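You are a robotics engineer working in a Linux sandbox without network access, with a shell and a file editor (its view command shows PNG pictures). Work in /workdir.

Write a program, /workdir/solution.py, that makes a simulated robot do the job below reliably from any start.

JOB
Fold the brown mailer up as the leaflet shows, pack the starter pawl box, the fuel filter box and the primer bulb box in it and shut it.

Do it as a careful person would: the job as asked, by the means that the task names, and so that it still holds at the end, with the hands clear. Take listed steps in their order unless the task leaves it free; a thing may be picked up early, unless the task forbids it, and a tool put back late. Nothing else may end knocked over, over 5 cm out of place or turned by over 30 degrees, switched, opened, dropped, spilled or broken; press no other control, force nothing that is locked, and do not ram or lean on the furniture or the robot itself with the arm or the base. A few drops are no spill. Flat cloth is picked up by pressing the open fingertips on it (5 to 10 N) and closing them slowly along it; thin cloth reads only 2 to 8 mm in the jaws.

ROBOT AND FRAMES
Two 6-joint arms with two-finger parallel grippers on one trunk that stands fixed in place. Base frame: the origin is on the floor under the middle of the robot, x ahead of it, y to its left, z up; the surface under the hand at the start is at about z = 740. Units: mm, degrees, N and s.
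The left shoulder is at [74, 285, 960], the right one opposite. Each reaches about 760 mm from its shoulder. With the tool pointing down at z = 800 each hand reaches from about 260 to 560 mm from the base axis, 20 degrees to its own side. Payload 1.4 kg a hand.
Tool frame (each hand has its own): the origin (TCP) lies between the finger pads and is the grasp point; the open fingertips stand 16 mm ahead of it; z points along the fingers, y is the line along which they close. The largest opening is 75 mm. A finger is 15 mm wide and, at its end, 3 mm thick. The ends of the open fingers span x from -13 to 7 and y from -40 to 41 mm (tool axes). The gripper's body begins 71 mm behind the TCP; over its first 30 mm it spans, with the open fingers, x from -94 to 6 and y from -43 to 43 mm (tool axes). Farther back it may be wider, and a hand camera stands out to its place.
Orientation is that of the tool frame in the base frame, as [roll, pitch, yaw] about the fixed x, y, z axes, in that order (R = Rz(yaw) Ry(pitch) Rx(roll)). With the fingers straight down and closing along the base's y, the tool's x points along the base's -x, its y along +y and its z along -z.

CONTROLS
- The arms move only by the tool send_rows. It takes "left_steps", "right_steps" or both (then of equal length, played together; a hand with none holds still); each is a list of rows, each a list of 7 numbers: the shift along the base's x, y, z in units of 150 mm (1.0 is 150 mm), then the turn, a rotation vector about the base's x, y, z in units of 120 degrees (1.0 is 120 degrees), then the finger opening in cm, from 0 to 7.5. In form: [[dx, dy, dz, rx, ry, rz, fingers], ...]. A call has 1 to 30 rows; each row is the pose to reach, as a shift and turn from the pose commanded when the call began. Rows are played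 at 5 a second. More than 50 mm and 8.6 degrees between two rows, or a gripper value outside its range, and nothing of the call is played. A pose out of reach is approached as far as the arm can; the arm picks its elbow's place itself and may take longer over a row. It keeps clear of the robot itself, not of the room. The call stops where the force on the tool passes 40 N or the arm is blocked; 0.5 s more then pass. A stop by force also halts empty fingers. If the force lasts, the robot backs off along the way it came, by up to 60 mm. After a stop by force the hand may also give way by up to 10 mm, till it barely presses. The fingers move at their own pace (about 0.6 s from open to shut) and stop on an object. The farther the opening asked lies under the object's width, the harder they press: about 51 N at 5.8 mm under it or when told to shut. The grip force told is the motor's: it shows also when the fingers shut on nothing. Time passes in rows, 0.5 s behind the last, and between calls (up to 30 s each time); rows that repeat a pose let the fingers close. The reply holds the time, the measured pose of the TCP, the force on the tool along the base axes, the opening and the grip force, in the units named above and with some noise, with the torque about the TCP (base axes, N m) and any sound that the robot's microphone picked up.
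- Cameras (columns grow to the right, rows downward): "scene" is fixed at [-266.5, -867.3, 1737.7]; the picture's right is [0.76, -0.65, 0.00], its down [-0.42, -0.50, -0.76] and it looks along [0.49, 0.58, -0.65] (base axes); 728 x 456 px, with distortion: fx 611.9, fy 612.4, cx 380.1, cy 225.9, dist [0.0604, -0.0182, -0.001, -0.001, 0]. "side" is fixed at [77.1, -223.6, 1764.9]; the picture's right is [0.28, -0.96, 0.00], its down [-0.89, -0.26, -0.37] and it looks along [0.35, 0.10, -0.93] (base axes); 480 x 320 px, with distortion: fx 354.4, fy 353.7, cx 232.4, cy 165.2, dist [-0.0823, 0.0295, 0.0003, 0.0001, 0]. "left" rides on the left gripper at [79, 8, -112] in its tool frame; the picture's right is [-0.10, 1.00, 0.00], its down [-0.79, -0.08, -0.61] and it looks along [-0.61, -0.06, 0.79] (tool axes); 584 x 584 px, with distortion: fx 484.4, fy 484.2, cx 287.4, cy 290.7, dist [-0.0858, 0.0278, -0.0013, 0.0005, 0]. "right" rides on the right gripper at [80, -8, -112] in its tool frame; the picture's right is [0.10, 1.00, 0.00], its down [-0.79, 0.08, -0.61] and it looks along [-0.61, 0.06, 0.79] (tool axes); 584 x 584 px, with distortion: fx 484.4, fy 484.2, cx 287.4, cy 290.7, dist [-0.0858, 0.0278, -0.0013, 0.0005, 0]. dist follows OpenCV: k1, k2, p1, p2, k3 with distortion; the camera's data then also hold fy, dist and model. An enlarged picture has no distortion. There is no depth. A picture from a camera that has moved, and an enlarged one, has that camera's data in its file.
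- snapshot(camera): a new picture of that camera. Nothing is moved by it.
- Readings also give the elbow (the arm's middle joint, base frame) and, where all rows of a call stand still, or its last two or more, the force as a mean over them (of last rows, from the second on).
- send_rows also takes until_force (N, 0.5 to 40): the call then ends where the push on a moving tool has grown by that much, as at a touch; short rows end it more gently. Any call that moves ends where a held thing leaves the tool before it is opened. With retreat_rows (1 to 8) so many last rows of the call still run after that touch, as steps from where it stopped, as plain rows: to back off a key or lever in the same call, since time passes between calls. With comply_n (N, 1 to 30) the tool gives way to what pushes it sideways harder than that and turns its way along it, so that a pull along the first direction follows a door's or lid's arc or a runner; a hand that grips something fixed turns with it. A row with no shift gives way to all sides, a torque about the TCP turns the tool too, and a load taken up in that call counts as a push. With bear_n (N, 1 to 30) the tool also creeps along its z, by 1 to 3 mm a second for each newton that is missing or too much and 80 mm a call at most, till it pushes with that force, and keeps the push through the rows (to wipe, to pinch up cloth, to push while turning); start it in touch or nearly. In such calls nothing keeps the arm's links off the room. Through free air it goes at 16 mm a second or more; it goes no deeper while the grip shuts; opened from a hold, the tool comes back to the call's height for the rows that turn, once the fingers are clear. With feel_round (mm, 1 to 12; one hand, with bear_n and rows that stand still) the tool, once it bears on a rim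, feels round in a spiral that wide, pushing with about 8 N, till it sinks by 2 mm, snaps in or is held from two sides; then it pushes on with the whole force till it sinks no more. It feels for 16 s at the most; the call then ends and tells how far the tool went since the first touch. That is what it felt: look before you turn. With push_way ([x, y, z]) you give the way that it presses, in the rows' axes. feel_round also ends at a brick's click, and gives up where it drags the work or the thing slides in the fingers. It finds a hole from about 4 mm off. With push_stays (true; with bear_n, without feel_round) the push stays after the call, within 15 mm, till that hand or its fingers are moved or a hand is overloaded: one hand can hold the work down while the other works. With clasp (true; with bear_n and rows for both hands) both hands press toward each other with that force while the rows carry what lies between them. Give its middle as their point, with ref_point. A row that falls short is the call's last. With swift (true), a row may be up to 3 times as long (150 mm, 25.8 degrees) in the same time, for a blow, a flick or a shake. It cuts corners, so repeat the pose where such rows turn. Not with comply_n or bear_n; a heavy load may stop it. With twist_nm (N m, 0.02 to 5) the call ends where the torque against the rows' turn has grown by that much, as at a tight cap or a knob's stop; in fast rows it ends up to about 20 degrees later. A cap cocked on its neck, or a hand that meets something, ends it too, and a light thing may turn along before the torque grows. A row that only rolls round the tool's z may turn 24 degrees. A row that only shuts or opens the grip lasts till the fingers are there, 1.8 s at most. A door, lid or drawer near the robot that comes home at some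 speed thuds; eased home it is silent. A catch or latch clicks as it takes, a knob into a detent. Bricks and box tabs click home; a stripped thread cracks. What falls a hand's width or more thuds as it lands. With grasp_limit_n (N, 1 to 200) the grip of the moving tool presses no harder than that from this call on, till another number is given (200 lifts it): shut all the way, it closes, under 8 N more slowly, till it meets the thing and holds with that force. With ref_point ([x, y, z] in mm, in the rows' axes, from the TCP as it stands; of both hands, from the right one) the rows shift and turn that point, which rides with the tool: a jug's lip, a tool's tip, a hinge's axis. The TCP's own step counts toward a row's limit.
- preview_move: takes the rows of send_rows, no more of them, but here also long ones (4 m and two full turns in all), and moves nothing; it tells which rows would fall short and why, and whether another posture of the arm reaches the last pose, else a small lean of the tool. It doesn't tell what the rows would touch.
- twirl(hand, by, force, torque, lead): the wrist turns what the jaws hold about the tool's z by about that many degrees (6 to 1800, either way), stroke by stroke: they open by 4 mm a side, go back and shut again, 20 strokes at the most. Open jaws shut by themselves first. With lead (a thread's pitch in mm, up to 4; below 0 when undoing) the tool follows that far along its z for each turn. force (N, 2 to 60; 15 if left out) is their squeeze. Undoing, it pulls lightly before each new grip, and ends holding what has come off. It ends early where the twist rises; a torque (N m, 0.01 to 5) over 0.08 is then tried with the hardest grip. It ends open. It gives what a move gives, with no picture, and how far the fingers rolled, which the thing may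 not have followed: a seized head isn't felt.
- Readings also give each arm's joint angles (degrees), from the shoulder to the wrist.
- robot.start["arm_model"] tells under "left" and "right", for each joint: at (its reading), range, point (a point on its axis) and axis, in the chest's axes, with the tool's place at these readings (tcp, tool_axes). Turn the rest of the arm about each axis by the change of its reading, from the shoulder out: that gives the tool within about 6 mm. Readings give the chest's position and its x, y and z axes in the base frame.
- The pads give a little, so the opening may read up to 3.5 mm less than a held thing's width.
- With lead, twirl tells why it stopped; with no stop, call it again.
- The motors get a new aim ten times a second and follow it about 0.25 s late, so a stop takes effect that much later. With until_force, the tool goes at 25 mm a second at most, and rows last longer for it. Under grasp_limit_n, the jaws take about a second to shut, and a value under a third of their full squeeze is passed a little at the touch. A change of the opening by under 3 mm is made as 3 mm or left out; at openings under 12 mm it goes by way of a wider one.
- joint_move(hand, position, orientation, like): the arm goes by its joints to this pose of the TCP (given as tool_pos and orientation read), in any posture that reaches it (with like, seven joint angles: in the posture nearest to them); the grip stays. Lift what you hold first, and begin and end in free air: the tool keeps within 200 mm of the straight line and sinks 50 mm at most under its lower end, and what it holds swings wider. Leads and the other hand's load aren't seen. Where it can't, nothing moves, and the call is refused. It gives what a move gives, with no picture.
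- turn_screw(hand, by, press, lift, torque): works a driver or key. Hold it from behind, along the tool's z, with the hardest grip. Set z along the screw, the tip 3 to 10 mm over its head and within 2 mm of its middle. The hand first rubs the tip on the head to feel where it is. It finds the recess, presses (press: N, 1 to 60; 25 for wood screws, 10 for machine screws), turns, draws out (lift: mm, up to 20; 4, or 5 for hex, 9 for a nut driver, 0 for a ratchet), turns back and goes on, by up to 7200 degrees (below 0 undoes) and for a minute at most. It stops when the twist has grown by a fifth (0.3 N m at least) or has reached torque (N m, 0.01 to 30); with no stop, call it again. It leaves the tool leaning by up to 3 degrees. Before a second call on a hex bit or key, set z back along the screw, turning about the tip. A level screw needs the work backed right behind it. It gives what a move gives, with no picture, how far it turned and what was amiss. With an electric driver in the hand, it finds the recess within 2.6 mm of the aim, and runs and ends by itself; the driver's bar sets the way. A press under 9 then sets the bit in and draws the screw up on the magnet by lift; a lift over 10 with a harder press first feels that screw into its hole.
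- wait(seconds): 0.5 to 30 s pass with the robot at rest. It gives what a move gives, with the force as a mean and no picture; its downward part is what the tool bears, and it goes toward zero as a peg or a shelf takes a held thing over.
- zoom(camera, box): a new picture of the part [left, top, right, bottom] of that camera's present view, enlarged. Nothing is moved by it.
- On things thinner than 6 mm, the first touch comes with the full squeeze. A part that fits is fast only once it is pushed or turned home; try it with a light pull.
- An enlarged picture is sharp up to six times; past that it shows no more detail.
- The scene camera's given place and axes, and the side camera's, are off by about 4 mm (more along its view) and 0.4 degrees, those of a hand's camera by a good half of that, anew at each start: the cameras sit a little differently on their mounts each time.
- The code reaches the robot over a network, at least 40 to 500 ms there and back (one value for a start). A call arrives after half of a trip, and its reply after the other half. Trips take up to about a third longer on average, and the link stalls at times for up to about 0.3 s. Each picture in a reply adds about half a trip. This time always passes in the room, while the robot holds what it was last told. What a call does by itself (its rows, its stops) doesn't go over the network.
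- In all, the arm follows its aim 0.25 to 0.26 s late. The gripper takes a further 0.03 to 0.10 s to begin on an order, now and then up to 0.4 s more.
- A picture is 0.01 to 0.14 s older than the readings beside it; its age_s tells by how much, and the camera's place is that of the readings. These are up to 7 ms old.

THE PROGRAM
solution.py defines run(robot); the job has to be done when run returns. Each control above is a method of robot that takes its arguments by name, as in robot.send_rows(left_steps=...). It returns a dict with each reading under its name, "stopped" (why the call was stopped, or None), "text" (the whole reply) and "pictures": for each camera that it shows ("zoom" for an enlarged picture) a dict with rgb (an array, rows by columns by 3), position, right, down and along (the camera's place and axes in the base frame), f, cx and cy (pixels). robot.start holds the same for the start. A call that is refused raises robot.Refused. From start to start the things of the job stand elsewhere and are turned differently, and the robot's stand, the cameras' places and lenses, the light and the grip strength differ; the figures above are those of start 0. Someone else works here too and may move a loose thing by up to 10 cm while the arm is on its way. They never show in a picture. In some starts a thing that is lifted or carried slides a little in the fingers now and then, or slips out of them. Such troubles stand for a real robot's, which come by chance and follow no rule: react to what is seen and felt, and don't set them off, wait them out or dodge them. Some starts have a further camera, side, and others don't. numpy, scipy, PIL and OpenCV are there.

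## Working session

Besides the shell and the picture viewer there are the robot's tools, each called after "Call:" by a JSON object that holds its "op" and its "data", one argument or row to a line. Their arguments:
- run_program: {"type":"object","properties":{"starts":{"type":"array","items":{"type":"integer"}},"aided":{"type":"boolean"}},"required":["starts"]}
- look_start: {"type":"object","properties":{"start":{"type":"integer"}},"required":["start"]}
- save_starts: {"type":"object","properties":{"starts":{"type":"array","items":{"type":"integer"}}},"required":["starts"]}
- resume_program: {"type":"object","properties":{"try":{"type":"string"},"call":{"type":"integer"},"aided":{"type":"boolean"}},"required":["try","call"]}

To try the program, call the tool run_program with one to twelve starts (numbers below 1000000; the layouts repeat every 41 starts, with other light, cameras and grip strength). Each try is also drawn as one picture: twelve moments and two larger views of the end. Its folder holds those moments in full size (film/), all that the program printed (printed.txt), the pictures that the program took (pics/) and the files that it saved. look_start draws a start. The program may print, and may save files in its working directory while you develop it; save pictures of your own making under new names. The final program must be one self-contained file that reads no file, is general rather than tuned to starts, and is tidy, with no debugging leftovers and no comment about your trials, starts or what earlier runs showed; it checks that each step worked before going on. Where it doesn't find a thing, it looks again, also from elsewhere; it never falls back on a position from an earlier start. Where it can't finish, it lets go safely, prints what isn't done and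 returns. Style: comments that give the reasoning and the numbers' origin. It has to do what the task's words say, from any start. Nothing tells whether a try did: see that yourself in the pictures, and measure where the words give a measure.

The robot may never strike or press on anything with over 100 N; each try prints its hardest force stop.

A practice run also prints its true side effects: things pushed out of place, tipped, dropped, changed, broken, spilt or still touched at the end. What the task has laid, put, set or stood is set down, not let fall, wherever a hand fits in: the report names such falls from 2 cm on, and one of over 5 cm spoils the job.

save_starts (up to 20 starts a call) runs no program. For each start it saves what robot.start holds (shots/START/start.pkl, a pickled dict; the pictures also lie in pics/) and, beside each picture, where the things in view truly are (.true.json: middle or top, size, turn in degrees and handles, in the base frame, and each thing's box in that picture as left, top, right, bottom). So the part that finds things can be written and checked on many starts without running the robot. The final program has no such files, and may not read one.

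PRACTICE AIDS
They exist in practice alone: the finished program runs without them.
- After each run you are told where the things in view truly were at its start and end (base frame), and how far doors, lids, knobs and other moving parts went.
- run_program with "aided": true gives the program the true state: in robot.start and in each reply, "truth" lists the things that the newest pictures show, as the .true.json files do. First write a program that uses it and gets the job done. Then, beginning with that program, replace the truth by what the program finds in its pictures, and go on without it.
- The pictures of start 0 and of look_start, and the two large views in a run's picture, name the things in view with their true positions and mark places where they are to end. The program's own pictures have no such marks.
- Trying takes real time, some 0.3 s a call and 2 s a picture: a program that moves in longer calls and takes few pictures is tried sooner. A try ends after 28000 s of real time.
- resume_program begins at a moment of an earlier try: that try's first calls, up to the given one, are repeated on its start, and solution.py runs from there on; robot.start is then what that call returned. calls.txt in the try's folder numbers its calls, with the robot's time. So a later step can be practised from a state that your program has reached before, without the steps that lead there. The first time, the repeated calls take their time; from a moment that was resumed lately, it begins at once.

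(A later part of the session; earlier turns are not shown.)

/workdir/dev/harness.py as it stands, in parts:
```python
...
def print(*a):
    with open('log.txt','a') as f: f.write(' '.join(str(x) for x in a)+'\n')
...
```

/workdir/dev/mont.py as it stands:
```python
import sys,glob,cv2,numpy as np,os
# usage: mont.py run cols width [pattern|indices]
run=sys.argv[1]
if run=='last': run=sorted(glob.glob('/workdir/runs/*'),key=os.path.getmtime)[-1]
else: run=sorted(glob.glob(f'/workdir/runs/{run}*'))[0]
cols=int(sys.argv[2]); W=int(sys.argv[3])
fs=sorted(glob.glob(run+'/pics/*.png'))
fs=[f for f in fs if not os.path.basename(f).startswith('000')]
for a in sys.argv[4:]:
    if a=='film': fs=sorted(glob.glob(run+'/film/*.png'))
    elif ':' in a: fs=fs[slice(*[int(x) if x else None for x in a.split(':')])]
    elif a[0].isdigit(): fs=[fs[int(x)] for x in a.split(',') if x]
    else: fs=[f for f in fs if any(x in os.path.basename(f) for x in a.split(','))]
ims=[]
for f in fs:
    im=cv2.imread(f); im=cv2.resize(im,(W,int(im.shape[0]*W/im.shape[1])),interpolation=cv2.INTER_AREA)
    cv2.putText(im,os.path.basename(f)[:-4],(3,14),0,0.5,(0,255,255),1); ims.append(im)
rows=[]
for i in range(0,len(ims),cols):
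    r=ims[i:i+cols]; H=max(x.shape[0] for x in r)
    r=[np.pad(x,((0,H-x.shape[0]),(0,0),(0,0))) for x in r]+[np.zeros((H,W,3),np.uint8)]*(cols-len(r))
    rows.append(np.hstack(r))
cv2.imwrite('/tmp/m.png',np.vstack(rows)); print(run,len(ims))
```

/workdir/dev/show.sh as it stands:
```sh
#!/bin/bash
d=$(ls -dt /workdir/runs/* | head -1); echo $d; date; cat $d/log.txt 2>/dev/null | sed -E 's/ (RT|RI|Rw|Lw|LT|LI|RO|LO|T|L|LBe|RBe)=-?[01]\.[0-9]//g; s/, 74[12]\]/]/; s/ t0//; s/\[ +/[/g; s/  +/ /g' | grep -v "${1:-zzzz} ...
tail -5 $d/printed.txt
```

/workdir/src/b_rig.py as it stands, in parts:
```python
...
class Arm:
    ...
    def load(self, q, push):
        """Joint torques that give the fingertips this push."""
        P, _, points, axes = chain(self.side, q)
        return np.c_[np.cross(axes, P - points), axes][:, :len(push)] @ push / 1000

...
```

```bash
cd /workdir && dev/show.sh zzz 'RO|RT|RI|LO|LT|LI|RFe|RBe|LBe|LFe'
```

```text
/workdir/runs/080_start2
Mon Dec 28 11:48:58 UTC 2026
push 54 l [3.6 67.9 202.4] miss [-1.7 -0.6 -2.9] F[0. -0. 0.] o75 M[396, 4] -91.0 F=90.3 B=89.7 T=54.4 Rw=88.1 Lw=86.8
push 68 l [3.2 50.6 190.6] miss [-2.1 -1.9 -3.2] F[0.5 -0. -1.8] o75 M[396, 4] -91.0 F=90.3 B=90.6 L=4.9 T=66.4 Rw=88.1 Lw=86.8
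push 82 l [2.9 41.6 177.2] miss [-2.4 -1.9 -4.1] F[0.3 0.3 -2.4] o75 M[396, 4] -91.0 F=90.3 B=90.7 L=8.2 T=80.6 Rw=88.1 Lw=86.8
push 96 l [2.3 41.9 165.5] miss [-3. -1.8 -5.2] F[-0.2 0.8 -1.8] o75 M[396, 4] -91.0 F=90.3 B=90.7 L=8.6 T=96.9 Rw=88.1 Lw=86.8
push 110 l [2.1 50.9 161.8] miss [-3.2 -0.5 -1.1] F[0.6 1.8 -3. ] o75 M[396, 4] -91.0 F=90.3 B=90.7 L=4.7 T=108.5 Rw=88.1 Lw=86.8
hooked l [2.1 29.5 148.8] miss [-3.1 0.1 -6.4] F[-0.2 0.6 -1.8] o42 M[396, 4] -91.0 F=90.4 B=90.1 L=7.3 T=120.4 Rw=88.1 Lw=86.8
travel right 0.0 1 [13.6 122.4]
free l [2. 29.3 148.7] miss [-3.3 -0.1 -6.5] F[-0.1 0.6 -1.7] o42 M[396, 4] -91.0 F=90.4 B=90.2 L=7.3 T=120.5 Rw=88.1 Lw=86.7
lead [0. 0. 0.] l [2.3 17.3 144.5] miss [-3. 0.8 -3.9] F[-0. -0.7 -1.6] o42 M[396, 4] -91.0 F=90.4 B=91.2 L=13.5 T=117.4 Rw=88.0 Lw=86.7
lead [-0.6 -2.1 2.8] l [2.7 3.1 137. ] miss [-4.7 -1.2 -3.1] F[0.1 -1.1 -2.7] o45 M[391, 4] -91.0 F=90.4 B=91.2 L=21.2 T=115.4 Rw=88.0 Lw=86.7
lead [0.7 -3.9 3. ] l [2.9 -7.6 124.4] miss [-6.3 -4.3 -2.9] F[0.5 -0.7 -3.5] o48 M[391, 4] -91.0 F=90.4 B=91.2 L=32.8 T=112.9 Rw=88.0 Lw=86.7
lead [3.2 -5.6 2.9] l [2.6 -14.4 108.9] miss [-8.3 -6. -4.8] F[0.8 0.1 -3.8] o49 M[390, 4] -91.0 F=90.4 B=91.2 L=44.5 T=116.3 Rw=88.0 Lw=88.0
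lead [5.1 -7.5 4.2] l [1.7 -20.1 95.9] miss [-11.1 -6.2 -5.8] F[0.8 1. -3.4] o49 M[390, 4] -91.0 F=90.4 B=91.2 L=55.0 T=116.6 Rw=88.2 Lw=88.2
STOP stopped in row 2 (left hand): the held thing left the tool; the commanded pose is now the measured one []
lead [5.9 -10. 5.3] l [2. -19.1 81.2] miss [0. 0. 0.] F[0. 0. 0.] o47 M[394, 3] -90.0 F=90.4 B=91.2 L=66.4 T=120.4 Rw=88.5 Lw=88.5
lead [1.8 -3. 1.6] l [1.9 -15.3 75.5] miss [-6.4 10.3 1.1] F[-1.7 -1.2 1.7] o47 M[401, 2] -90.0 F=90.4 B=91.2 L=70.6 T=117.2 Rw=88.6 Lw=88.6
lead [-6.7 -5.4 -0.3] l [4.4 -42.7 69.8] miss [-6.3 -2.3 -6.7] F[-1.1 -2.1 0.5] o55 M[386, 2] -90.0 F=89.9 B=91.2 L=81.9 T=96.9 Rw=88.9 Lw=88.8
lead [-0.4 -6. 4.6] l [3.6 -45.2 75.5] miss [-7.6 -6.5 -10.3] F[-0.7 -0.8 0.1] o62 M[385, 2] -90.0 F=89.7 B=91.2 L=83.0 T=96.1 Rw=88.9 Lw=88.9
lead [4.4 -7.1 8.6] l [2.9 -47.1 80.2] miss [-9.6 -7. -12.5] F[-0.3 -0.3 0. ] o75 M[385, 2] -90.0 F=89.7 B=91.2 L=83.6 T=95.6 Rw=88.9 Lw=88.9
press 6 l [2.6 -47.1 71.4] miss [-2.7 -1.6 -3.5] F[0.6 -0. -4.1] o75 M[385, 2] -90.0 F=89.3 B=91.1 L=91.4 T=88.2 Rw=89.1 Lw=89.0
press 14 l [3.7 -46. 72.3] miss [-1.6 -0.5 -2.6] F[0.6 0. -12.5] o74 M[385, 2] -90.0 F=89.3 B=91.0 L=91.4 T=88.2 Rw=89.1 Lw=89.0
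done l [4.2 -45.6 172.1] miss [-1.1 -0.2 -2.8] F[-0.2 0. 0.8] o75 M[385, 2] -90.0 F=89.3 B=91.0 L=91.4 T=88.1 Rw=89.1 Lw=89.0
travel left 0.0 2 [-2.2 124.4]
 M[385, 2] -90.0 Rw=89.1 Lw=89.0
 M[385, 2] -90.0 Rw=89.1 Lw=89.0
```

```bash
cd /workdir && python3 dev/mont.py last 2 480 zoom,side -2: ; ls runs/080_start2/pics
```

```text
/workdir/runs/080_start2 2
517_scene.json
517_scene.png
541_side.json
541_side.png
544_zoom.json
544_zoom.png
546_side.json
546_side.png
```

View /tmp/m.png

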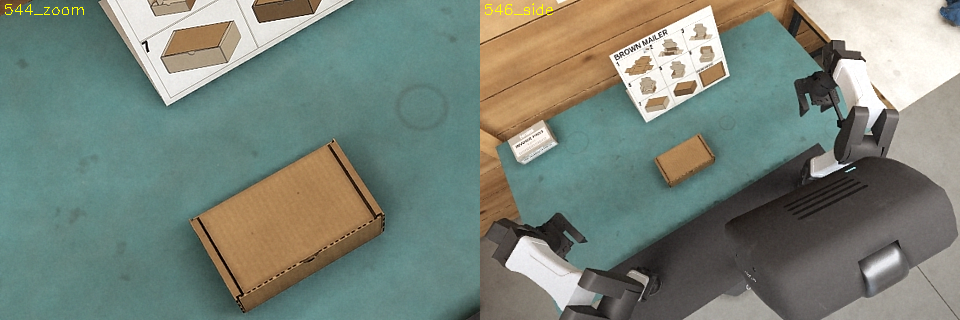

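```bash
cd /workdir && cat dev/lay.py dev/common.py | head -60; python3 - <<'E'
import pickle,json,glob,numpy as np
np.set_printoptions(precision=0,suppress=True)
for n in range(20):
    s=pickle.load(open(f'shots/{n}/start.pkl','rb')); p=s['pictures']
    T={}
    for f in glob.glob(f'shots/{n}/**/*.true.json',recursive=True):
        t=json.load(open(f))
        for x in (t if isinstance(t,list) else t['things']): T[x['name']]=x
    print(n,np.array(p['scene']['position']),p['scene']['rgb'].shape[:2],round(p['scene']['f']),'side' in p and np.array(p['side']['position']),[(k[:4],[int(a) for a in v['centre'][:2]],v['size'],v['yaw']) if n<3 else (k[:4],[int(a) for a in v['centre'][:2]],int(sum(v['size']))) for k,v in T.items() if 'mailer' not in k])
E
```

```text
import sys; sys.path.insert(0,'/workdir/dev')
from common import *
from vis import loops
ims=[]
for i in range(20):
    s,th=load_start(i); p=s['pictures']['scene']
    sc=0.23; xs=np.arange(1000,-150,-1/sc); ys=np.arange(750,-750,-1/sc); Y,X=np.meshgrid(ys,xs)
    m=project(p,np.stack([X,Y,np.full_like(X,741)],-1)).astype(np.float32)
    im=cv2.remap(p['rgb'],m[...,0],m[...,1],cv2.INTER_LINEAR)[:,:,::-1].copy()
    px=lambda q: np.round(np.c_[(750-q[:,1])*sc,(1000-q[:,0])*sc]).astype(np.int32)
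    def put(L,t,col):
        a=np.radians(t['yaw']); R=np.array([[np.cos(a),-np.sin(a)],[np.sin(a),np.cos(a)]]); cv2.polylines(im,[px(L@R.T+t['centre'][:2])],True,col,1)
    put(loops()[0],th['brown mailer'],(0,0,255))
    for n,c in (('starter pawl box',(0,255,255)),('fuel filter box',(255,128,0)),('primer bulb box',(0,255,0))):
        if n in th: put(np.array([[1,1],[1,-1],[-1,-1],[-1,1]])*np.array(th[n]['size'][:2])/2,th[n],c)
    for y in (300,-300): cv2.circle(im,tuple(px(np.array([[60,y]]))[0]),int(520*sc),(255,255,255),1)
    cv2.putText(im,str(i),(3,16),0,.6,(255,255,255),2); ims.append(im)
cv2.imwrite('/tmp/m.png',np.vstack([np.hstack(ims[i:i+5]) for i in range(0,20,5)]))
import pickle, json, glob, numpy as np, cv2
def load_start(i):
    s=pickle.load(open(f'/workdir/shots/{i}/start.pkl','rb'))
    th={}
    for f in glob.glob(f'/workdir/shots/{i}/pics/*.true.json'):
        for t in json.load(open(f))['things']: th[t['name']]=t
    return s,th
def load_pic(path):
    path=path.replace('.png','').replace('.json','')
    p=json.load(open(path+'.json'))
    p['rgb']=cv2.imread(path+'.png')[:,:,::-1].copy()
    return p
def project(p,X):
    X=np.asarray(X,float)
    R=np.array([p['right'],p['down'],p['along']],float)
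    c=(X-np.array(p['position'],float))@R.T
    x=c[...,0]/c[...,2]; y=c[...,1]/c[...,2]
    d=p.get('dist')
    if d is not None:
        k1,k2,p1,p2,k3=d
        r2=x*x+y*y; g=1+k1*r2+k2*r2**2+k3*r2**3
        x,y=x*g+2*p1*x*y+p2*(r2+2*x*x), y*g+p1*(r2+2*y*y)+2*p2*x*y
    return np.stack([p['f']*x+p['cx'],p.get('fy',p['f'])*y+p['cy']],-1)
def rectify(p,c,yaw,ur,vr,s=2,z=743):
    u=np.arange(ur[0],ur[1],1/s); v=np.arange(vr[1],vr[0],-1/s)
    U,V=np.meshgrid(u,v); a=np.radians(yaw)
    X=np.stack([c[0]+U*np.cos(a)-V*np.sin(a),c[1]+U*np.sin(a)+V*np.cos(a),np.full_like(U,z)],-1)
    m=project(p,X).astype(np.float32)
    return cv2.remap(p['rgb'],m[...,0],m[...,1],cv2.INTER_CUBIC)
0 [-266. -867. 1738.] (456, 728) 612 [  77. -224. 1765.] [('star', [293, 105], [85.0, 26.0, 22.0], -110.0), ('fuel', [525, 61], [70.0, 34.0, 24.0], 7.0), ('prim', [555, -469], [60.0, 40.0, 20.0], -143.0)]
1 [ 359.  685. 1363.] (456, 728) 473 [ 369.   17. 1820.] [('star', [461, 239], [85.0, 26.0, 22.0], -129.0), ('fuel', [360, 203], [70.0, 34.0, 24.0], -105.0), ('prim', [481, -471], [60.0, 40.0, 20.0], 18.0)]
2 [  88. -765. 1488.] (456, 728) 582 [  19.   98. 1778.] [('star', [261, 216], [85.0, 26.0, 22.0], 105.0), ('fuel', [390, 234], [70.0, 34.0, 24.0], -103.0), ('prim', [212, -384], [60.0, 40.0, 20.0], -133.0)]
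3 [ 256. -633. 1680.] (456, 728) 498 [ 358.  -20. 1863.] [('star', [491, 197], 133), ('fuel', [394, 303], 128), ('prim', [600, -518], 120)]
4 [ 652.  435. 1680.] (456, 728) 527 [ -13.  -74. 1829.] [('star', [410, 63], 133), ('fuel', [283, 246], 128), ('prim', [463, -578], 120)]
5 [ 228.  612. 1390.] (456, 728) 500 [ 275. -167. 1745.] [('star', [651, 85], 133), ('fuel', [286, 221], 128), ('prim', [522, -359], 120)]
6 [ 777. -147. 1632.] (456, 728) 525 [  61.   37. 2158.] [('star', [326, 58], 133), ('fuel', [486, 42], 128), ('prim', [3, -571], 120)]
7 [ 325. -747. 1526.] (456, 728) 456 [ 210. -158. 1798.] [('star', [673, 148], 133), ('fuel', [668, 280], 128), ('prim', [401, -428], 120)]
8 [ 212. -808. 1425.] (456, 728) 543 [ 514.   45. 1805.] [('star', [501, 184], 133), ('fuel', [410, 218], 128), ('prim', [381, -434], 120)]
9 [ 618.  878. 1739.] (456, 728) 612 [ -16.  -33. 1817.] [('star', [240, 219], 133), ('fuel', [538, 249], 128), ('prim', [330, -476], 120)]
10 [ 120. -667. 1407.] (456, 728) 533 [ 244.  265. 1793.] [('star', [399, 372], 133), ('fuel', [286, 340], 128), ('prim', [257, -258], 120)]
11 [ -76. -985. 1542.] (456, 728) 612 [ 200.  319. 1800.] [('star', [504, 232], 133), ('fuel', [690, 108], 128), ('prim', [656, -369], 120)]
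12 [ 197. -842. 1376.] (456, 728) 612 [ -84. -105. 2125.] [('star', [292, 168], 133), ('fuel', [390, 296], 128), ('prim', [468, -318], 120)]
13 [   93. -1014.  1683.] (456, 728) 612 [ 369.  279. 1797.] [('star', [395, 284], 133), ('fuel', [686, 136], 128), ('prim', [471, -382], 120)]
14 [  -15. -1009.  1631.] (456, 728) 612 [  42.   43. 1772.] [('star', [370, 252], 133), ('fuel', [599, 109], 128), ('prim', [275, -325], 120)]
15 [  -62. -1005.  1820.] (456, 728) 612 [ 284.  120. 1775.] [('star', [351, 126], 133), ('fuel', [488, 141], 128), ('prim', [435, -601], 120)]
16 [ 815. -418. 1676.] (456, 728) 549 [ 184.   -7. 1874.] [('star', [263, 379], 133), ('fuel', [509, 362], 128), ('prim', [317, -345], 120)]
17 [  165. -1423.  1883.] (456, 728) 612 [ 267. -109. 1788.] [('star', [528, 149], 133), ('fuel', [366, 172], 128), ('prim', [595, -429], 120)]
18 [ 287.  668. 1529.] (456, 728) 540 [ 698.   43. 1767.] [('star', [457, 363], 133), ('fuel', [422, 223], 128), ('prim', [389, -325], 120)]
19 [ 801. -441. 1666.] (456, 728) 432 [  56.  396. 2132.] [('star', [591, 289], 133), ('fuel', [448, 266], 128), ('prim', [362, -325], 120)]
```

```bash
cd /workdir && python3 dev/lay.py
```

```text
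(no output)
```

View /tmp/m.png

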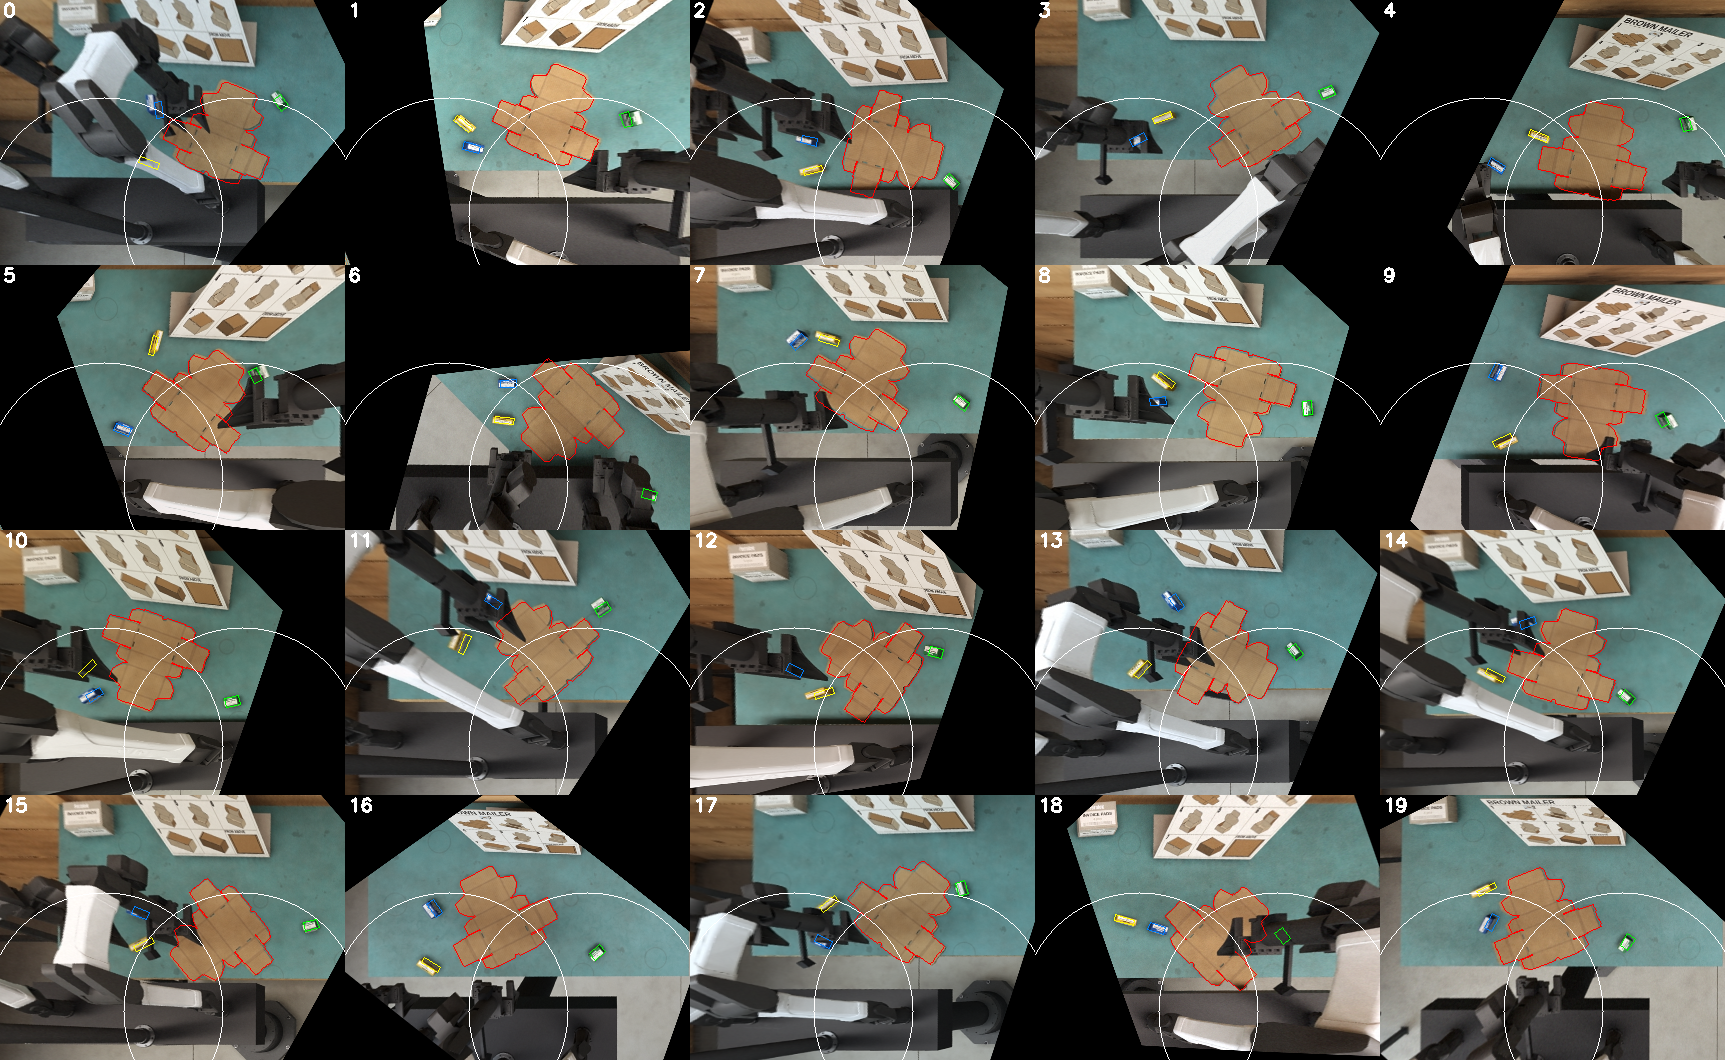

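```bash
cd /workdir; ls; wc -l src/*.py dev/*.py; cat src/a_geo.py src/b_rig.py
```

```text
__pycache__
dev
pics
runs
shots
solution.py
src
start0
   190 src/a_geo.py
   221 src/b_rig.py
    85 src/c_card.py
   205 src/d_cam.py
    19 src/e_box.py
   174 src/f_job.py
   269 src/g_fold.py
   110 src/h_lid.py
    33 src/i_pack.py
    29 dev/apex.py
    29 dev/cal1.py
    30 dev/cal2.py
    46 dev/cal3.py
    28 dev/cal4.py
    49 dev/clear.py
    29 dev/common.py
    39 dev/dry.py
    17 dev/e_roll.py
    34 dev/e_scoop.py
     7 dev/geo.py
    94 dev/harness.py
    17 dev/kin.py
    23 dev/kp.py
    14 dev/kp2.py
    18 dev/lay.py
   116 dev/lib0.py
     3 dev/load.py
    23 dev/mont.py
    11 dev/plot.py
    79 dev/vis.py
  2041 total
import cv2
import numpy as np
from scipy.optimize import least_squares
from scipy.spatial import cKDTree
from scipy.spatial.transform import Rotation

BENCH = 740.0
UP = np.array([0.0, 0.0, 1.0])
BACKWARD = np.array([-1.0, 0.0, 0.0])
HANDS = ("left", "right")


class Trouble(Exception):
    """A step did not work and could not be put right."""


# ---------------------------------------------------------------- geometry

def unit(v):
    v = np.asarray(v, float)
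    return v / np.linalg.norm(v)


def turn(axis, degrees):
    return Rotation.from_rotvec(unit(axis) * np.radians(degrees)).as_matrix()


def rotvec(R):
    return Rotation.from_matrix(R).as_rotvec()


def sind(a):
    return np.sin(np.radians(a))


def cosd(a):
    return np.cos(np.radians(a))


def wrap(a, period=360.0):
    return (a + period / 2) % period - period / 2


def cross(a, b):
    return np.array([a[1] * b[2] - a[2] * b[1], a[2] * b[0] - a[0] * b[2], a[0] * b[1] - a[1] * b[0]])


def tool_axes(z, x=None, y=None):
    """Tool orientation with the fingers along z and its x (or y) as near to the given one as can be."""
    z = unit(z)
    if x is None:
        x = cross(y, z)
    x = unit(np.asarray(x, float) - np.dot(x, z) * z)
    return np.stack([x, cross(z, x), z], 1)


# ---------------------------------------------------------------- one arm

# Link lengths from robot.start["arm_model"]. Poses are those of the fingertips' middle, 16 mm ahead of the TCP.
SHOULDER_OUT, UPPER_ARM, FOREARM, FOREARM_DROP, WRIST, TIP_ALONG, TIP_ASIDE = 20, 264, 245, 60, 74, 182.3, 44
TIP_AHEAD = 16.0


def mount_point(side):
    return np.array([60.0, 300.0 * side, 960.0])


def chain(side, q):
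    """Fingertip pose, joint points and joint axes for six joint angles in radians."""
    out = np.array([np.cos(q[0]), np.sin(q[0]), 0])
    across = np.array([-out[1], out[0], 0])

    def ray(a):
        return np.sin(a) * out + np.cos(a) * UP

    base = mount_point(side)
    shoulder = base + SHOULDER_OUT * out
    elbow = shoulder + UPPER_ARM * ray(q[1])
    knuckle = elbow + FOREARM * ray(q[1] + q[2]) + FOREARM_DROP * ray(q[1] + q[2] - np.pi / 2)
    link = ray(q[1] + q[2] + q[3])
    wrist = knuckle + WRIST * link
    z = np.cos(q[4]) * link + np.sin(q[4]) * across
    x0 = cross(across, link)
    x = np.cos(q[5]) * x0 + np.sin(q[5]) * cross(z, x0)
    return (wrist + TIP_ASIDE * x + TIP_ALONG * z, np.stack([x, cross(z, x), z], 1),
            np.array([base, shoulder, elbow, knuckle, wrist, wrist]),
            np.array([UP, across, across, across, -x0, z]))


def inverse(side, P, R):
    """Joint angles (elbow up) for a fingertip pose, or None when it is too far away."""
    w = P - TIP_ASIDE * R[:, 0] - TIP_ALONG * R[:, 2] - mount_point(side)
    swing = np.arctan2(w[1], w[0])
    out = np.array([np.cos(swing), np.sin(swing), 0])
    across = np.array([-out[1], out[0], 0])
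    z = R[:, 2]
    pitch = np.arctan2(-z @ out, -z[2])
    link = -np.sin(pitch) * out - np.cos(pitch) * UP
    knuckle = w - WRIST * link
    r, h = knuckle @ out - SHOULDER_OUT, knuckle[2]
    span, fore = np.hypot(r, h), np.hypot(FOREARM, FOREARM_DROP)
    if not 60 < span < UPPER_ARM + fore:
        return None
    lift = np.arctan2(r, h) - np.arccos((UPPER_ARM ** 2 + span ** 2 - fore ** 2) / (2 * UPPER_ARM * span))
    bend = np.arccos((span ** 2 - UPPER_ARM ** 2 - fore ** 2) / (2 * UPPER_ARM * fore)) + np.arctan2(FOREARM_DROP, FOREARM)
    x0 = cross(across, link)
    return np.array([swing, lift, bend, pitch - lift - bend + np.pi, np.arcsin(np.clip(z @ across, -1, 1)),
                     np.arctan2(cross(x0, R[:, 0]) @ z, x0 @ R[:, 0])])


# Joint ranges from the arm model; the swing is kept to the front and the elbow off its straight end.
LOW = np.radians([-110, -60, 22, -88, -88, -118])
HIGH = np.radians([110, 115, 172, 88, 88, 118])


def margin(q):
    """Degrees left to the nearest joint limit (negative beyond it)."""
    return -90.0 if q is None else float(np.degrees(np.minimum(q - LOW, HIGH - q).min()))


def body_clearance(side, q):
    """Room (mm) left before the robot refuses a pose as too near its own chest plate or column.

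    The balls round the hand and the two boxes were fitted to preview_move's answers; they hold to about 7 mm.
    """
    P, R, points, _ = chain(side, q)
    balls = np.array([[90, 10 * side, -139, 48], [-12, 45, -72, 59], [-12, -45, -72, 59], [0, 37, -13, 47], [0, -37, -13, 47]])
    centres, radii = np.vstack([P + balls[:, :3] @ R.T, points[[4, 3]]]), np.r_[balls[:, 3], 69, 82]
    return min((np.linalg.norm(np.maximum(np.maximum(low - centres, centres - high), 0), axis=1) - radii).min()
               for low, high in np.array([[[-200, -416, 814], [130, 416, 840]], [[-200, -40, 0], [5, 40, 2000]]]))


# Balls (x, y, z, radius in the fingertips' frame) that cover a finger and the rest of the hand, measured in pictures.
FINGER_BALLS = np.array([(0, 2, -5, 6), (-8, 4, -22, 13), (-9, 9, -42, 16), (-34, 9, -50, 14), (-8, 13, -66, 16),
                         (-45, 13, -68, 16), (-80, 13, -73, 17)], float)
HAND_BALLS = np.array([(x, y, -87, 18) for x in (-9, -44, -79) for y in (-27, 27)] + [
    (-44, 0, -125, 31), (-44, 0, -160, 31), (-82, 0, -110, 19), (20, 2, -135, 7), (50, 5, -135, 7), (86, 8, -137, 19)], float)


def arm_balls(side, q, opening):
    """Centres and radii of balls that cover the hand, the wrist with its motor and the forearm."""
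    P, R, points, axes = chain(side, q)
    finger = FINGER_BALLS + [0, opening / 2, 0, 0]
    balls = np.vstack([finger, finger * [1, -1, 1, 1], HAND_BALLS * [1, side, 1, 1]])
    wrist = points[4] + np.outer([0, 38, 74], axes[4])
    forearm = np.linspace(points[3], points[2], 6)
    return np.vstack([P + balls[:, :3] @ R.T, wrist, forearm]), np.r_[balls[:, 3], 36, 35, 35, 50, [42] * 5]


def weight_torques(side, q):
    """Rough joint torques (N m) from the links' own weight, which bends the arm a little."""
    P, R, points, axes = chain(side, q)
    masses = ((1.2, (points[1] + points[2]) / 2, 1), (1.0, (points[2] + points[3]) / 2, 2),
              (0.4, points[4], 3), (0.9, P + R @ [-35, 0, -116], 5))
    torques = np.zeros(6)
    for mass, at, last in masses:
        arm = at - points[:last + 1]
        torques[:last + 1] += 9.81e-3 * mass * (arm[:, 0] * axes[:last + 1, 1] - arm[:, 1] * axes[:last + 1, 0])
    return torques


class ArmModel:
    """Maps the joint readings of one arm to where its fingertips and camera truly are.

    The numbers are: six joint zero errors, a shift and a tilt of the whole arm, six joint flexibilities (degrees
    per N m), and a shift and a turn of the camera on its mount. Their means and spreads were measured by fitting
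    this model to hand-camera pictures of the flat blank.
    """

    MEAN = np.array([0, 0, 0, 0, 0, 0, 0, 0, -2, 0, -1.25, 0, .06, .10, .55, .8, .7, 0, 0, 0, 0, 0, 0])
    SPREAD = np.array([1, .7, .7, 3, 3, 4, 8, 6, 4, .3, .3, .001, .03, .04, .15, .25, .4, 2, 2, 1.5, .2, .2, .2])
    PLAY = np.radians([.12, .02, 0, .02, .03, .05])  # gear play: the link trails its motor by this much

    def __init__(self, side, numbers=None):
        self.side = side
        x = self.numbers = self.MEAN.copy() if numbers is None else numbers
        self.zero, self.shift, self.flex = np.radians(x[:6]), x[6:9], np.radians(x[11:17])
        self.tilt = Rotation.from_rotvec(np.radians([x[9], x[10], 0])).as_matrix()
        self.camera_shift, self.camera_turn = x[17:20], Rotation.from_rotvec(np.radians(x[20:23])).as_matrix()

    def pose(self, q, way=0, torques=None):
        torques = weight_torques(self.side, q) if torques is None else torques
        P, R = chain(self.side, q + self.zero + self.flex * torques - self.PLAY * way)[:2]
        base = mount_point(self.side)
        return base + self.tilt @ (P - base) + self.shift, self.tilt @ R

    def joints(self, P, R):
        base = mount_point(self.side)
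        q = inverse(self.side, base + self.tilt.T @ (P - self.shift - base), self.tilt.T @ R)
        return None if q is None else q - self.zero - self.flex * weight_torques(self.side, q - self.zero)


# ---------------------------------------------------------------- moving the arms

# The joints act as springs (N m per radian) behind some friction (the angle by which each trails its aim).
STIFFNESS = np.array([80.0, 80, 80, 10, 10, 10])
FRICTION = np.radians([.23, .7, .45, .45, .45, .33])
OPEN = 75.0


class Step:
    """A point on a hand's way: fingertip place, tool axes, opening, and the force to exert there."""

    def __init__(self, P=None, R=None, opening=None, push=(0, 0, 0), finger=0, moment=(0, 0, 0)):
        self.P = None if P is None else np.asarray(P, float)
        self.push = np.r_[push, moment] if len(push) == 3 else push
        self.R, self.opening, self.finger = R, opening, finger


class Arm:
    def __init__(self, name):
        self.name, self.side = name, 1 if name == "left" else -1
        self.model = ArmModel(self.side)
        self.q = self.goal = self.aim = None  # joint angles: as read, as wanted, as commanded
        self.way, self.moved = np.zeros(6), np.zeros(6)
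        self.step = None
        self.opening = self.gap = OPEN

    def read(self, reply):
        R = Rotation.from_euler("xyz", reply[self.name + "_orientation"], degrees=True).as_matrix()
        self.read_pose = np.array(reply[self.name + "_tool_pos"]) + TIP_AHEAD * R[:, 2], R
        q = inverse(self.side, *self.read_pose)
        if q is None:
            a = np.array(reply[self.name + "_joint angles"])
            q = np.radians([-self.side * a[0], a[1], a[3], a[4], self.side * (a[5] - 90), -self.side * a[6]])
        if self.q is not None:
            self.moved = np.where(abs(q - self.q) > np.radians(.1), np.sign(q - self.q), self.moved)
        self.q, self.gap = q, reply[self.name + "_opening"]
        self.force = np.array(reply[self.name + "_ft_force"])

    def pose(self):
        return self.model.pose(self.q, self.moved, weight_torques(self.side, self.q) - self.strain())

    def strain(self):
        """Joint torques beyond friction: what the arm presses with."""
        if self.aim is None:
            return np.zeros(6)
        lag = self.aim - self.q
        return STIFFNESS * (lag - np.clip(lag, -FRICTION, FRICTION))

    def push(self):
        """The force at the fingertips that best explains the strain."""
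        P, _, points, axes = chain(self.side, self.q)
        scatter = STIFFNESS * FRICTION
        return np.linalg.lstsq(np.cross(axes, P - points) / 1000 / scatter[:, None], self.strain() / scatter, rcond=None)[0]

    def load(self, q, push):
        """Joint torques that give the fingertips this push."""
        P, _, points, axes = chain(self.side, q)
        return np.c_[np.cross(axes, P - points), axes][:, :len(push)] @ push / 1000

    def give(self, way):
        """How many mm the fingertips yield for each newton along this way."""
        torques = self.load(self.q, way)
        return 1000 * torques @ (torques * (1 / STIFFNESS + self.model.flex))

    def command(self, q, push):
        """The aim that brings the joints to q: ahead of it by their friction and by the spring the push needs."""
        change = q - self.goal
        moving = abs(change) > np.radians(.08)
        self.way = np.where(moving, np.sign(change), self.way)
        self.goal = np.where(moving, q, self.goal)
        give = self.load(q, push) * (1 / STIFFNESS + self.model.flex)
        aim = q + self.way * (FRICTION + ArmModel.PLAY) + give
        return np.clip(aim, LOW + np.radians(.7), HIGH - np.radians(.7))


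class Rig:
    """Both arms, moved in true coordinates."""

    def __init__(self, robot):
        self.robot = robot
        self.arms = {name: Arm(name) for name in HANDS}
        self.heard = []
        self.take(robot.start)

    def take(self, reply):
        self.reply = reply
        for arm in self.arms.values():
            arm.read(reply)
        self.heard += [line for line in reply["text"].split("\n") if line.startswith("heard")]

    def jump(self, name, P, R):
        """Go by the joints through free air; this also tells exactly what the arm's aim is."""
        arm = self.arms[name]
        q = arm.model.joints(np.asarray(P, float), R)
        tip, axes = chain(arm.side, q)[:2]
        a = np.degrees(q)
        self.take(self.robot.joint_move(
            hand=name, position=(tip - TIP_AHEAD * axes[:, 2]).tolist(),
            orientation=Rotation.from_matrix(axes).as_euler("xyz", degrees=True).tolist(),
            like=[-arm.side * a[0], a[1], 0, a[2], a[3], 90 + arm.side * a[4], -arm.side * a[5]]))
        arm.goal, arm.aim, arm.way = q, q, np.zeros(6)
        arm.step = Step(np.asarray(P, float), R, arm.opening)

    def move(self, speed=20.0, pause=0, by_joints=False, **ways):
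        """Lead the hands through their steps together, at about `speed` mm a row. Tells whether all was played."""
        options = {k: ways.pop(k) for k in list(ways) if k not in HANDS}
        ways = {name: way if isinstance(way, list) else [way] for name, way in ways.items()}
        rows = {name: [] for name in ways}
        for k in range(max(len(way) for way in ways.values())):
            legs = {name: self.leg(name, way[min(k, len(way) - 1)]) for name, way in ways.items()}
            count = max(self.length(name, *leg, speed, by_joints) for name, leg in legs.items())
            for name, (a, b) in legs.items():
                arm = self.arms[name]
                for f in np.arange(1, count + 1) / count:
                    if by_joints:
                        q = (1 - f) * self.solve(name, a.P, a.R) + f * self.solve(name, b.P, b.R)
                    else:
                        R = Rotation.from_rotvec(f * rotvec(b.R @ a.R.T)).as_matrix() @ a.R
                        q = self.solve(name, a.P + f * (b.P - a.P), R)
                    rows[name].append((arm.command(q, a.push + f * (b.push - a.push)), b.opening))
                arm.step = b
        return self.play({name: r + r[-1:] * pause for name, r in rows.items()}, **options)

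    def lead(self, name, steps, most=20.0, **options):
        """Follow steps under a load that is only roughly known: each is aimed beyond by what the last ones fell short."""
        beyond = np.zeros(3)
        for step in steps:
            self.move(**{name: Step(step.P + beyond, step.R, step.opening, step.push, step.finger)}, **options)
            self.note(f'lead {beyond}', name)
            beyond = beyond - .7 * (self.miss(name) + beyond)
            beyond *= min(1, most / np.linalg.norm(beyond))

    def leg(self, name, step):
        a = self.arms[name].step
        R = a.R if step.R is None else step.R
        opening = a.opening if step.opening is None else step.opening
        P = a.P if step.P is None else np.asarray(step.P, float) - step.finger * opening / 2 * R[:, 1]
        return a, Step(P, R, opening, step.push)

    def length(self, name, a, b, speed, by_joints):
        far = np.linalg.norm(b.P - a.P) + 2.5 * np.linalg.norm(b.push[:3] - a.push[:3])
        angle = np.linalg.norm(rotvec(b.R @ a.R.T))
        if by_joints:
            angle = abs(self.solve(name, a.P, a.R) - self.solve(name, b.P, b.R)).max()
        return int(max(1, np.ceil(far / speed), np.ceil(np.degrees(angle) / min(7, speed / 3))))

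    def solve(self, name, P, R):
        q = self.arms[name].model.joints(P, R)
        if margin(q) < -3:
            raise Trouble(f"the {name} hand cannot reach {np.round(P)}")
        return np.clip(q, LOW + np.radians(1), HIGH - np.radians(1))

    def play(self, rows, **options):
        """Send joint aims as rows, split so that none exceeds the 50 mm and 8.6 degrees allowed."""
        def tcp(name, q):
            P, R = chain(self.arms[name].side, q)[:2]
            return P - TIP_AHEAD * R[:, 2], R

        for name, part in rows.items():
            room = min(body_clearance(self.arms[name].side, q) for q, _ in part)
            if room < 5:
                print("NEAR BODY", name, room)
        fine = {name: [] for name in rows}
        before = {name: self.arms[name].aim for name in rows}
        for k in range(len(next(iter(rows.values())))):
            ends = [(tcp(name, before[name]), tcp(name, rows[name][k][0])) for name in rows]
            count = int(max(max(np.linalg.norm(b[0] - a[0]) / 44, np.linalg.norm(rotvec(b[1] @ a[1].T)) / .13) for a, b in ends)) + 1
            for name in rows:
                q, opening = rows[name][k]
                fine[name] += [(before[name] + (q - before[name]) * i / count, opening) for i in range(1, count + 1)]
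                before[name] = q
        for first in range(0, len(next(iter(fine.values()))), 30):
            steps = {}
            for name, part in fine.items():
                arm, part = self.arms[name], part[first:first + 30]
                P0, R0 = tcp(name, arm.aim)
                poses = [(*tcp(name, q), opening) for q, opening in part]
                steps[name + "_steps"] = [[*((P - P0) / 150).tolist(), *(np.degrees(rotvec(R @ R0.T)) / 120).tolist(), float(opening) / 10]
                                          for P, R, opening in poses]
                arm.aim, arm.opening = part[-1]
            self.take(self.robot.send_rows(**steps, **options))
            if self.reply["stopped"] or "out of reach" in self.reply["text"]:
                self.lost_track(HANDS if self.reply["stopped"] else fine)
                return False
        return True

    def lost_track(self, names):
        """After a stop the aim is where the arm stands."""
        print("STOP", self.reply["stopped"], [l for l in self.reply["text"].split("\n") if "reach" in l])
        for name in names:
            arm = self.arms[name]
            arm.goal, arm.aim, arm.way = arm.q, arm.q, np.zeros(6)
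            arm.step = Step(*arm.pose(), arm.opening)

    def miss(self, name):
        """How far the fingertips are from where they were sent."""
        arm = self.arms[name]
        return arm.pose()[0] - arm.step.P

    def settle(self, *names, within=1.5, tries=4):
        """In free air: nudge the joints until the fingertips are where they were sent.

        Friction scatters, so a nudge starts out too weak and grows only for a joint that has not got there.
        """
        effort = {name: np.zeros(6) for name in names}
        for _ in range(tries):
            rows = {}
            for name in names:
                arm = self.arms[name]
                if np.linalg.norm(self.miss(name)) < within:
                    continue
                arm.goal = self.solve(name, arm.step.P, arm.step.R)
                error = arm.goal + ArmModel.PLAY * arm.moved - arm.q
                way = np.sign(error) * (abs(error) > np.radians([.1, .1, .1, .15, .15, .3]))
                arm.way = effort[name] = way * np.where(way * effort[name] > 0, abs(effort[name]) + .3, .75)
                rows[name] = [(np.where(way == 0, arm.q, arm.goal + arm.way * (FRICTION + ArmModel.PLAY)), arm.opening)]
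            if not rows:
                return
            self.play(rows)
```

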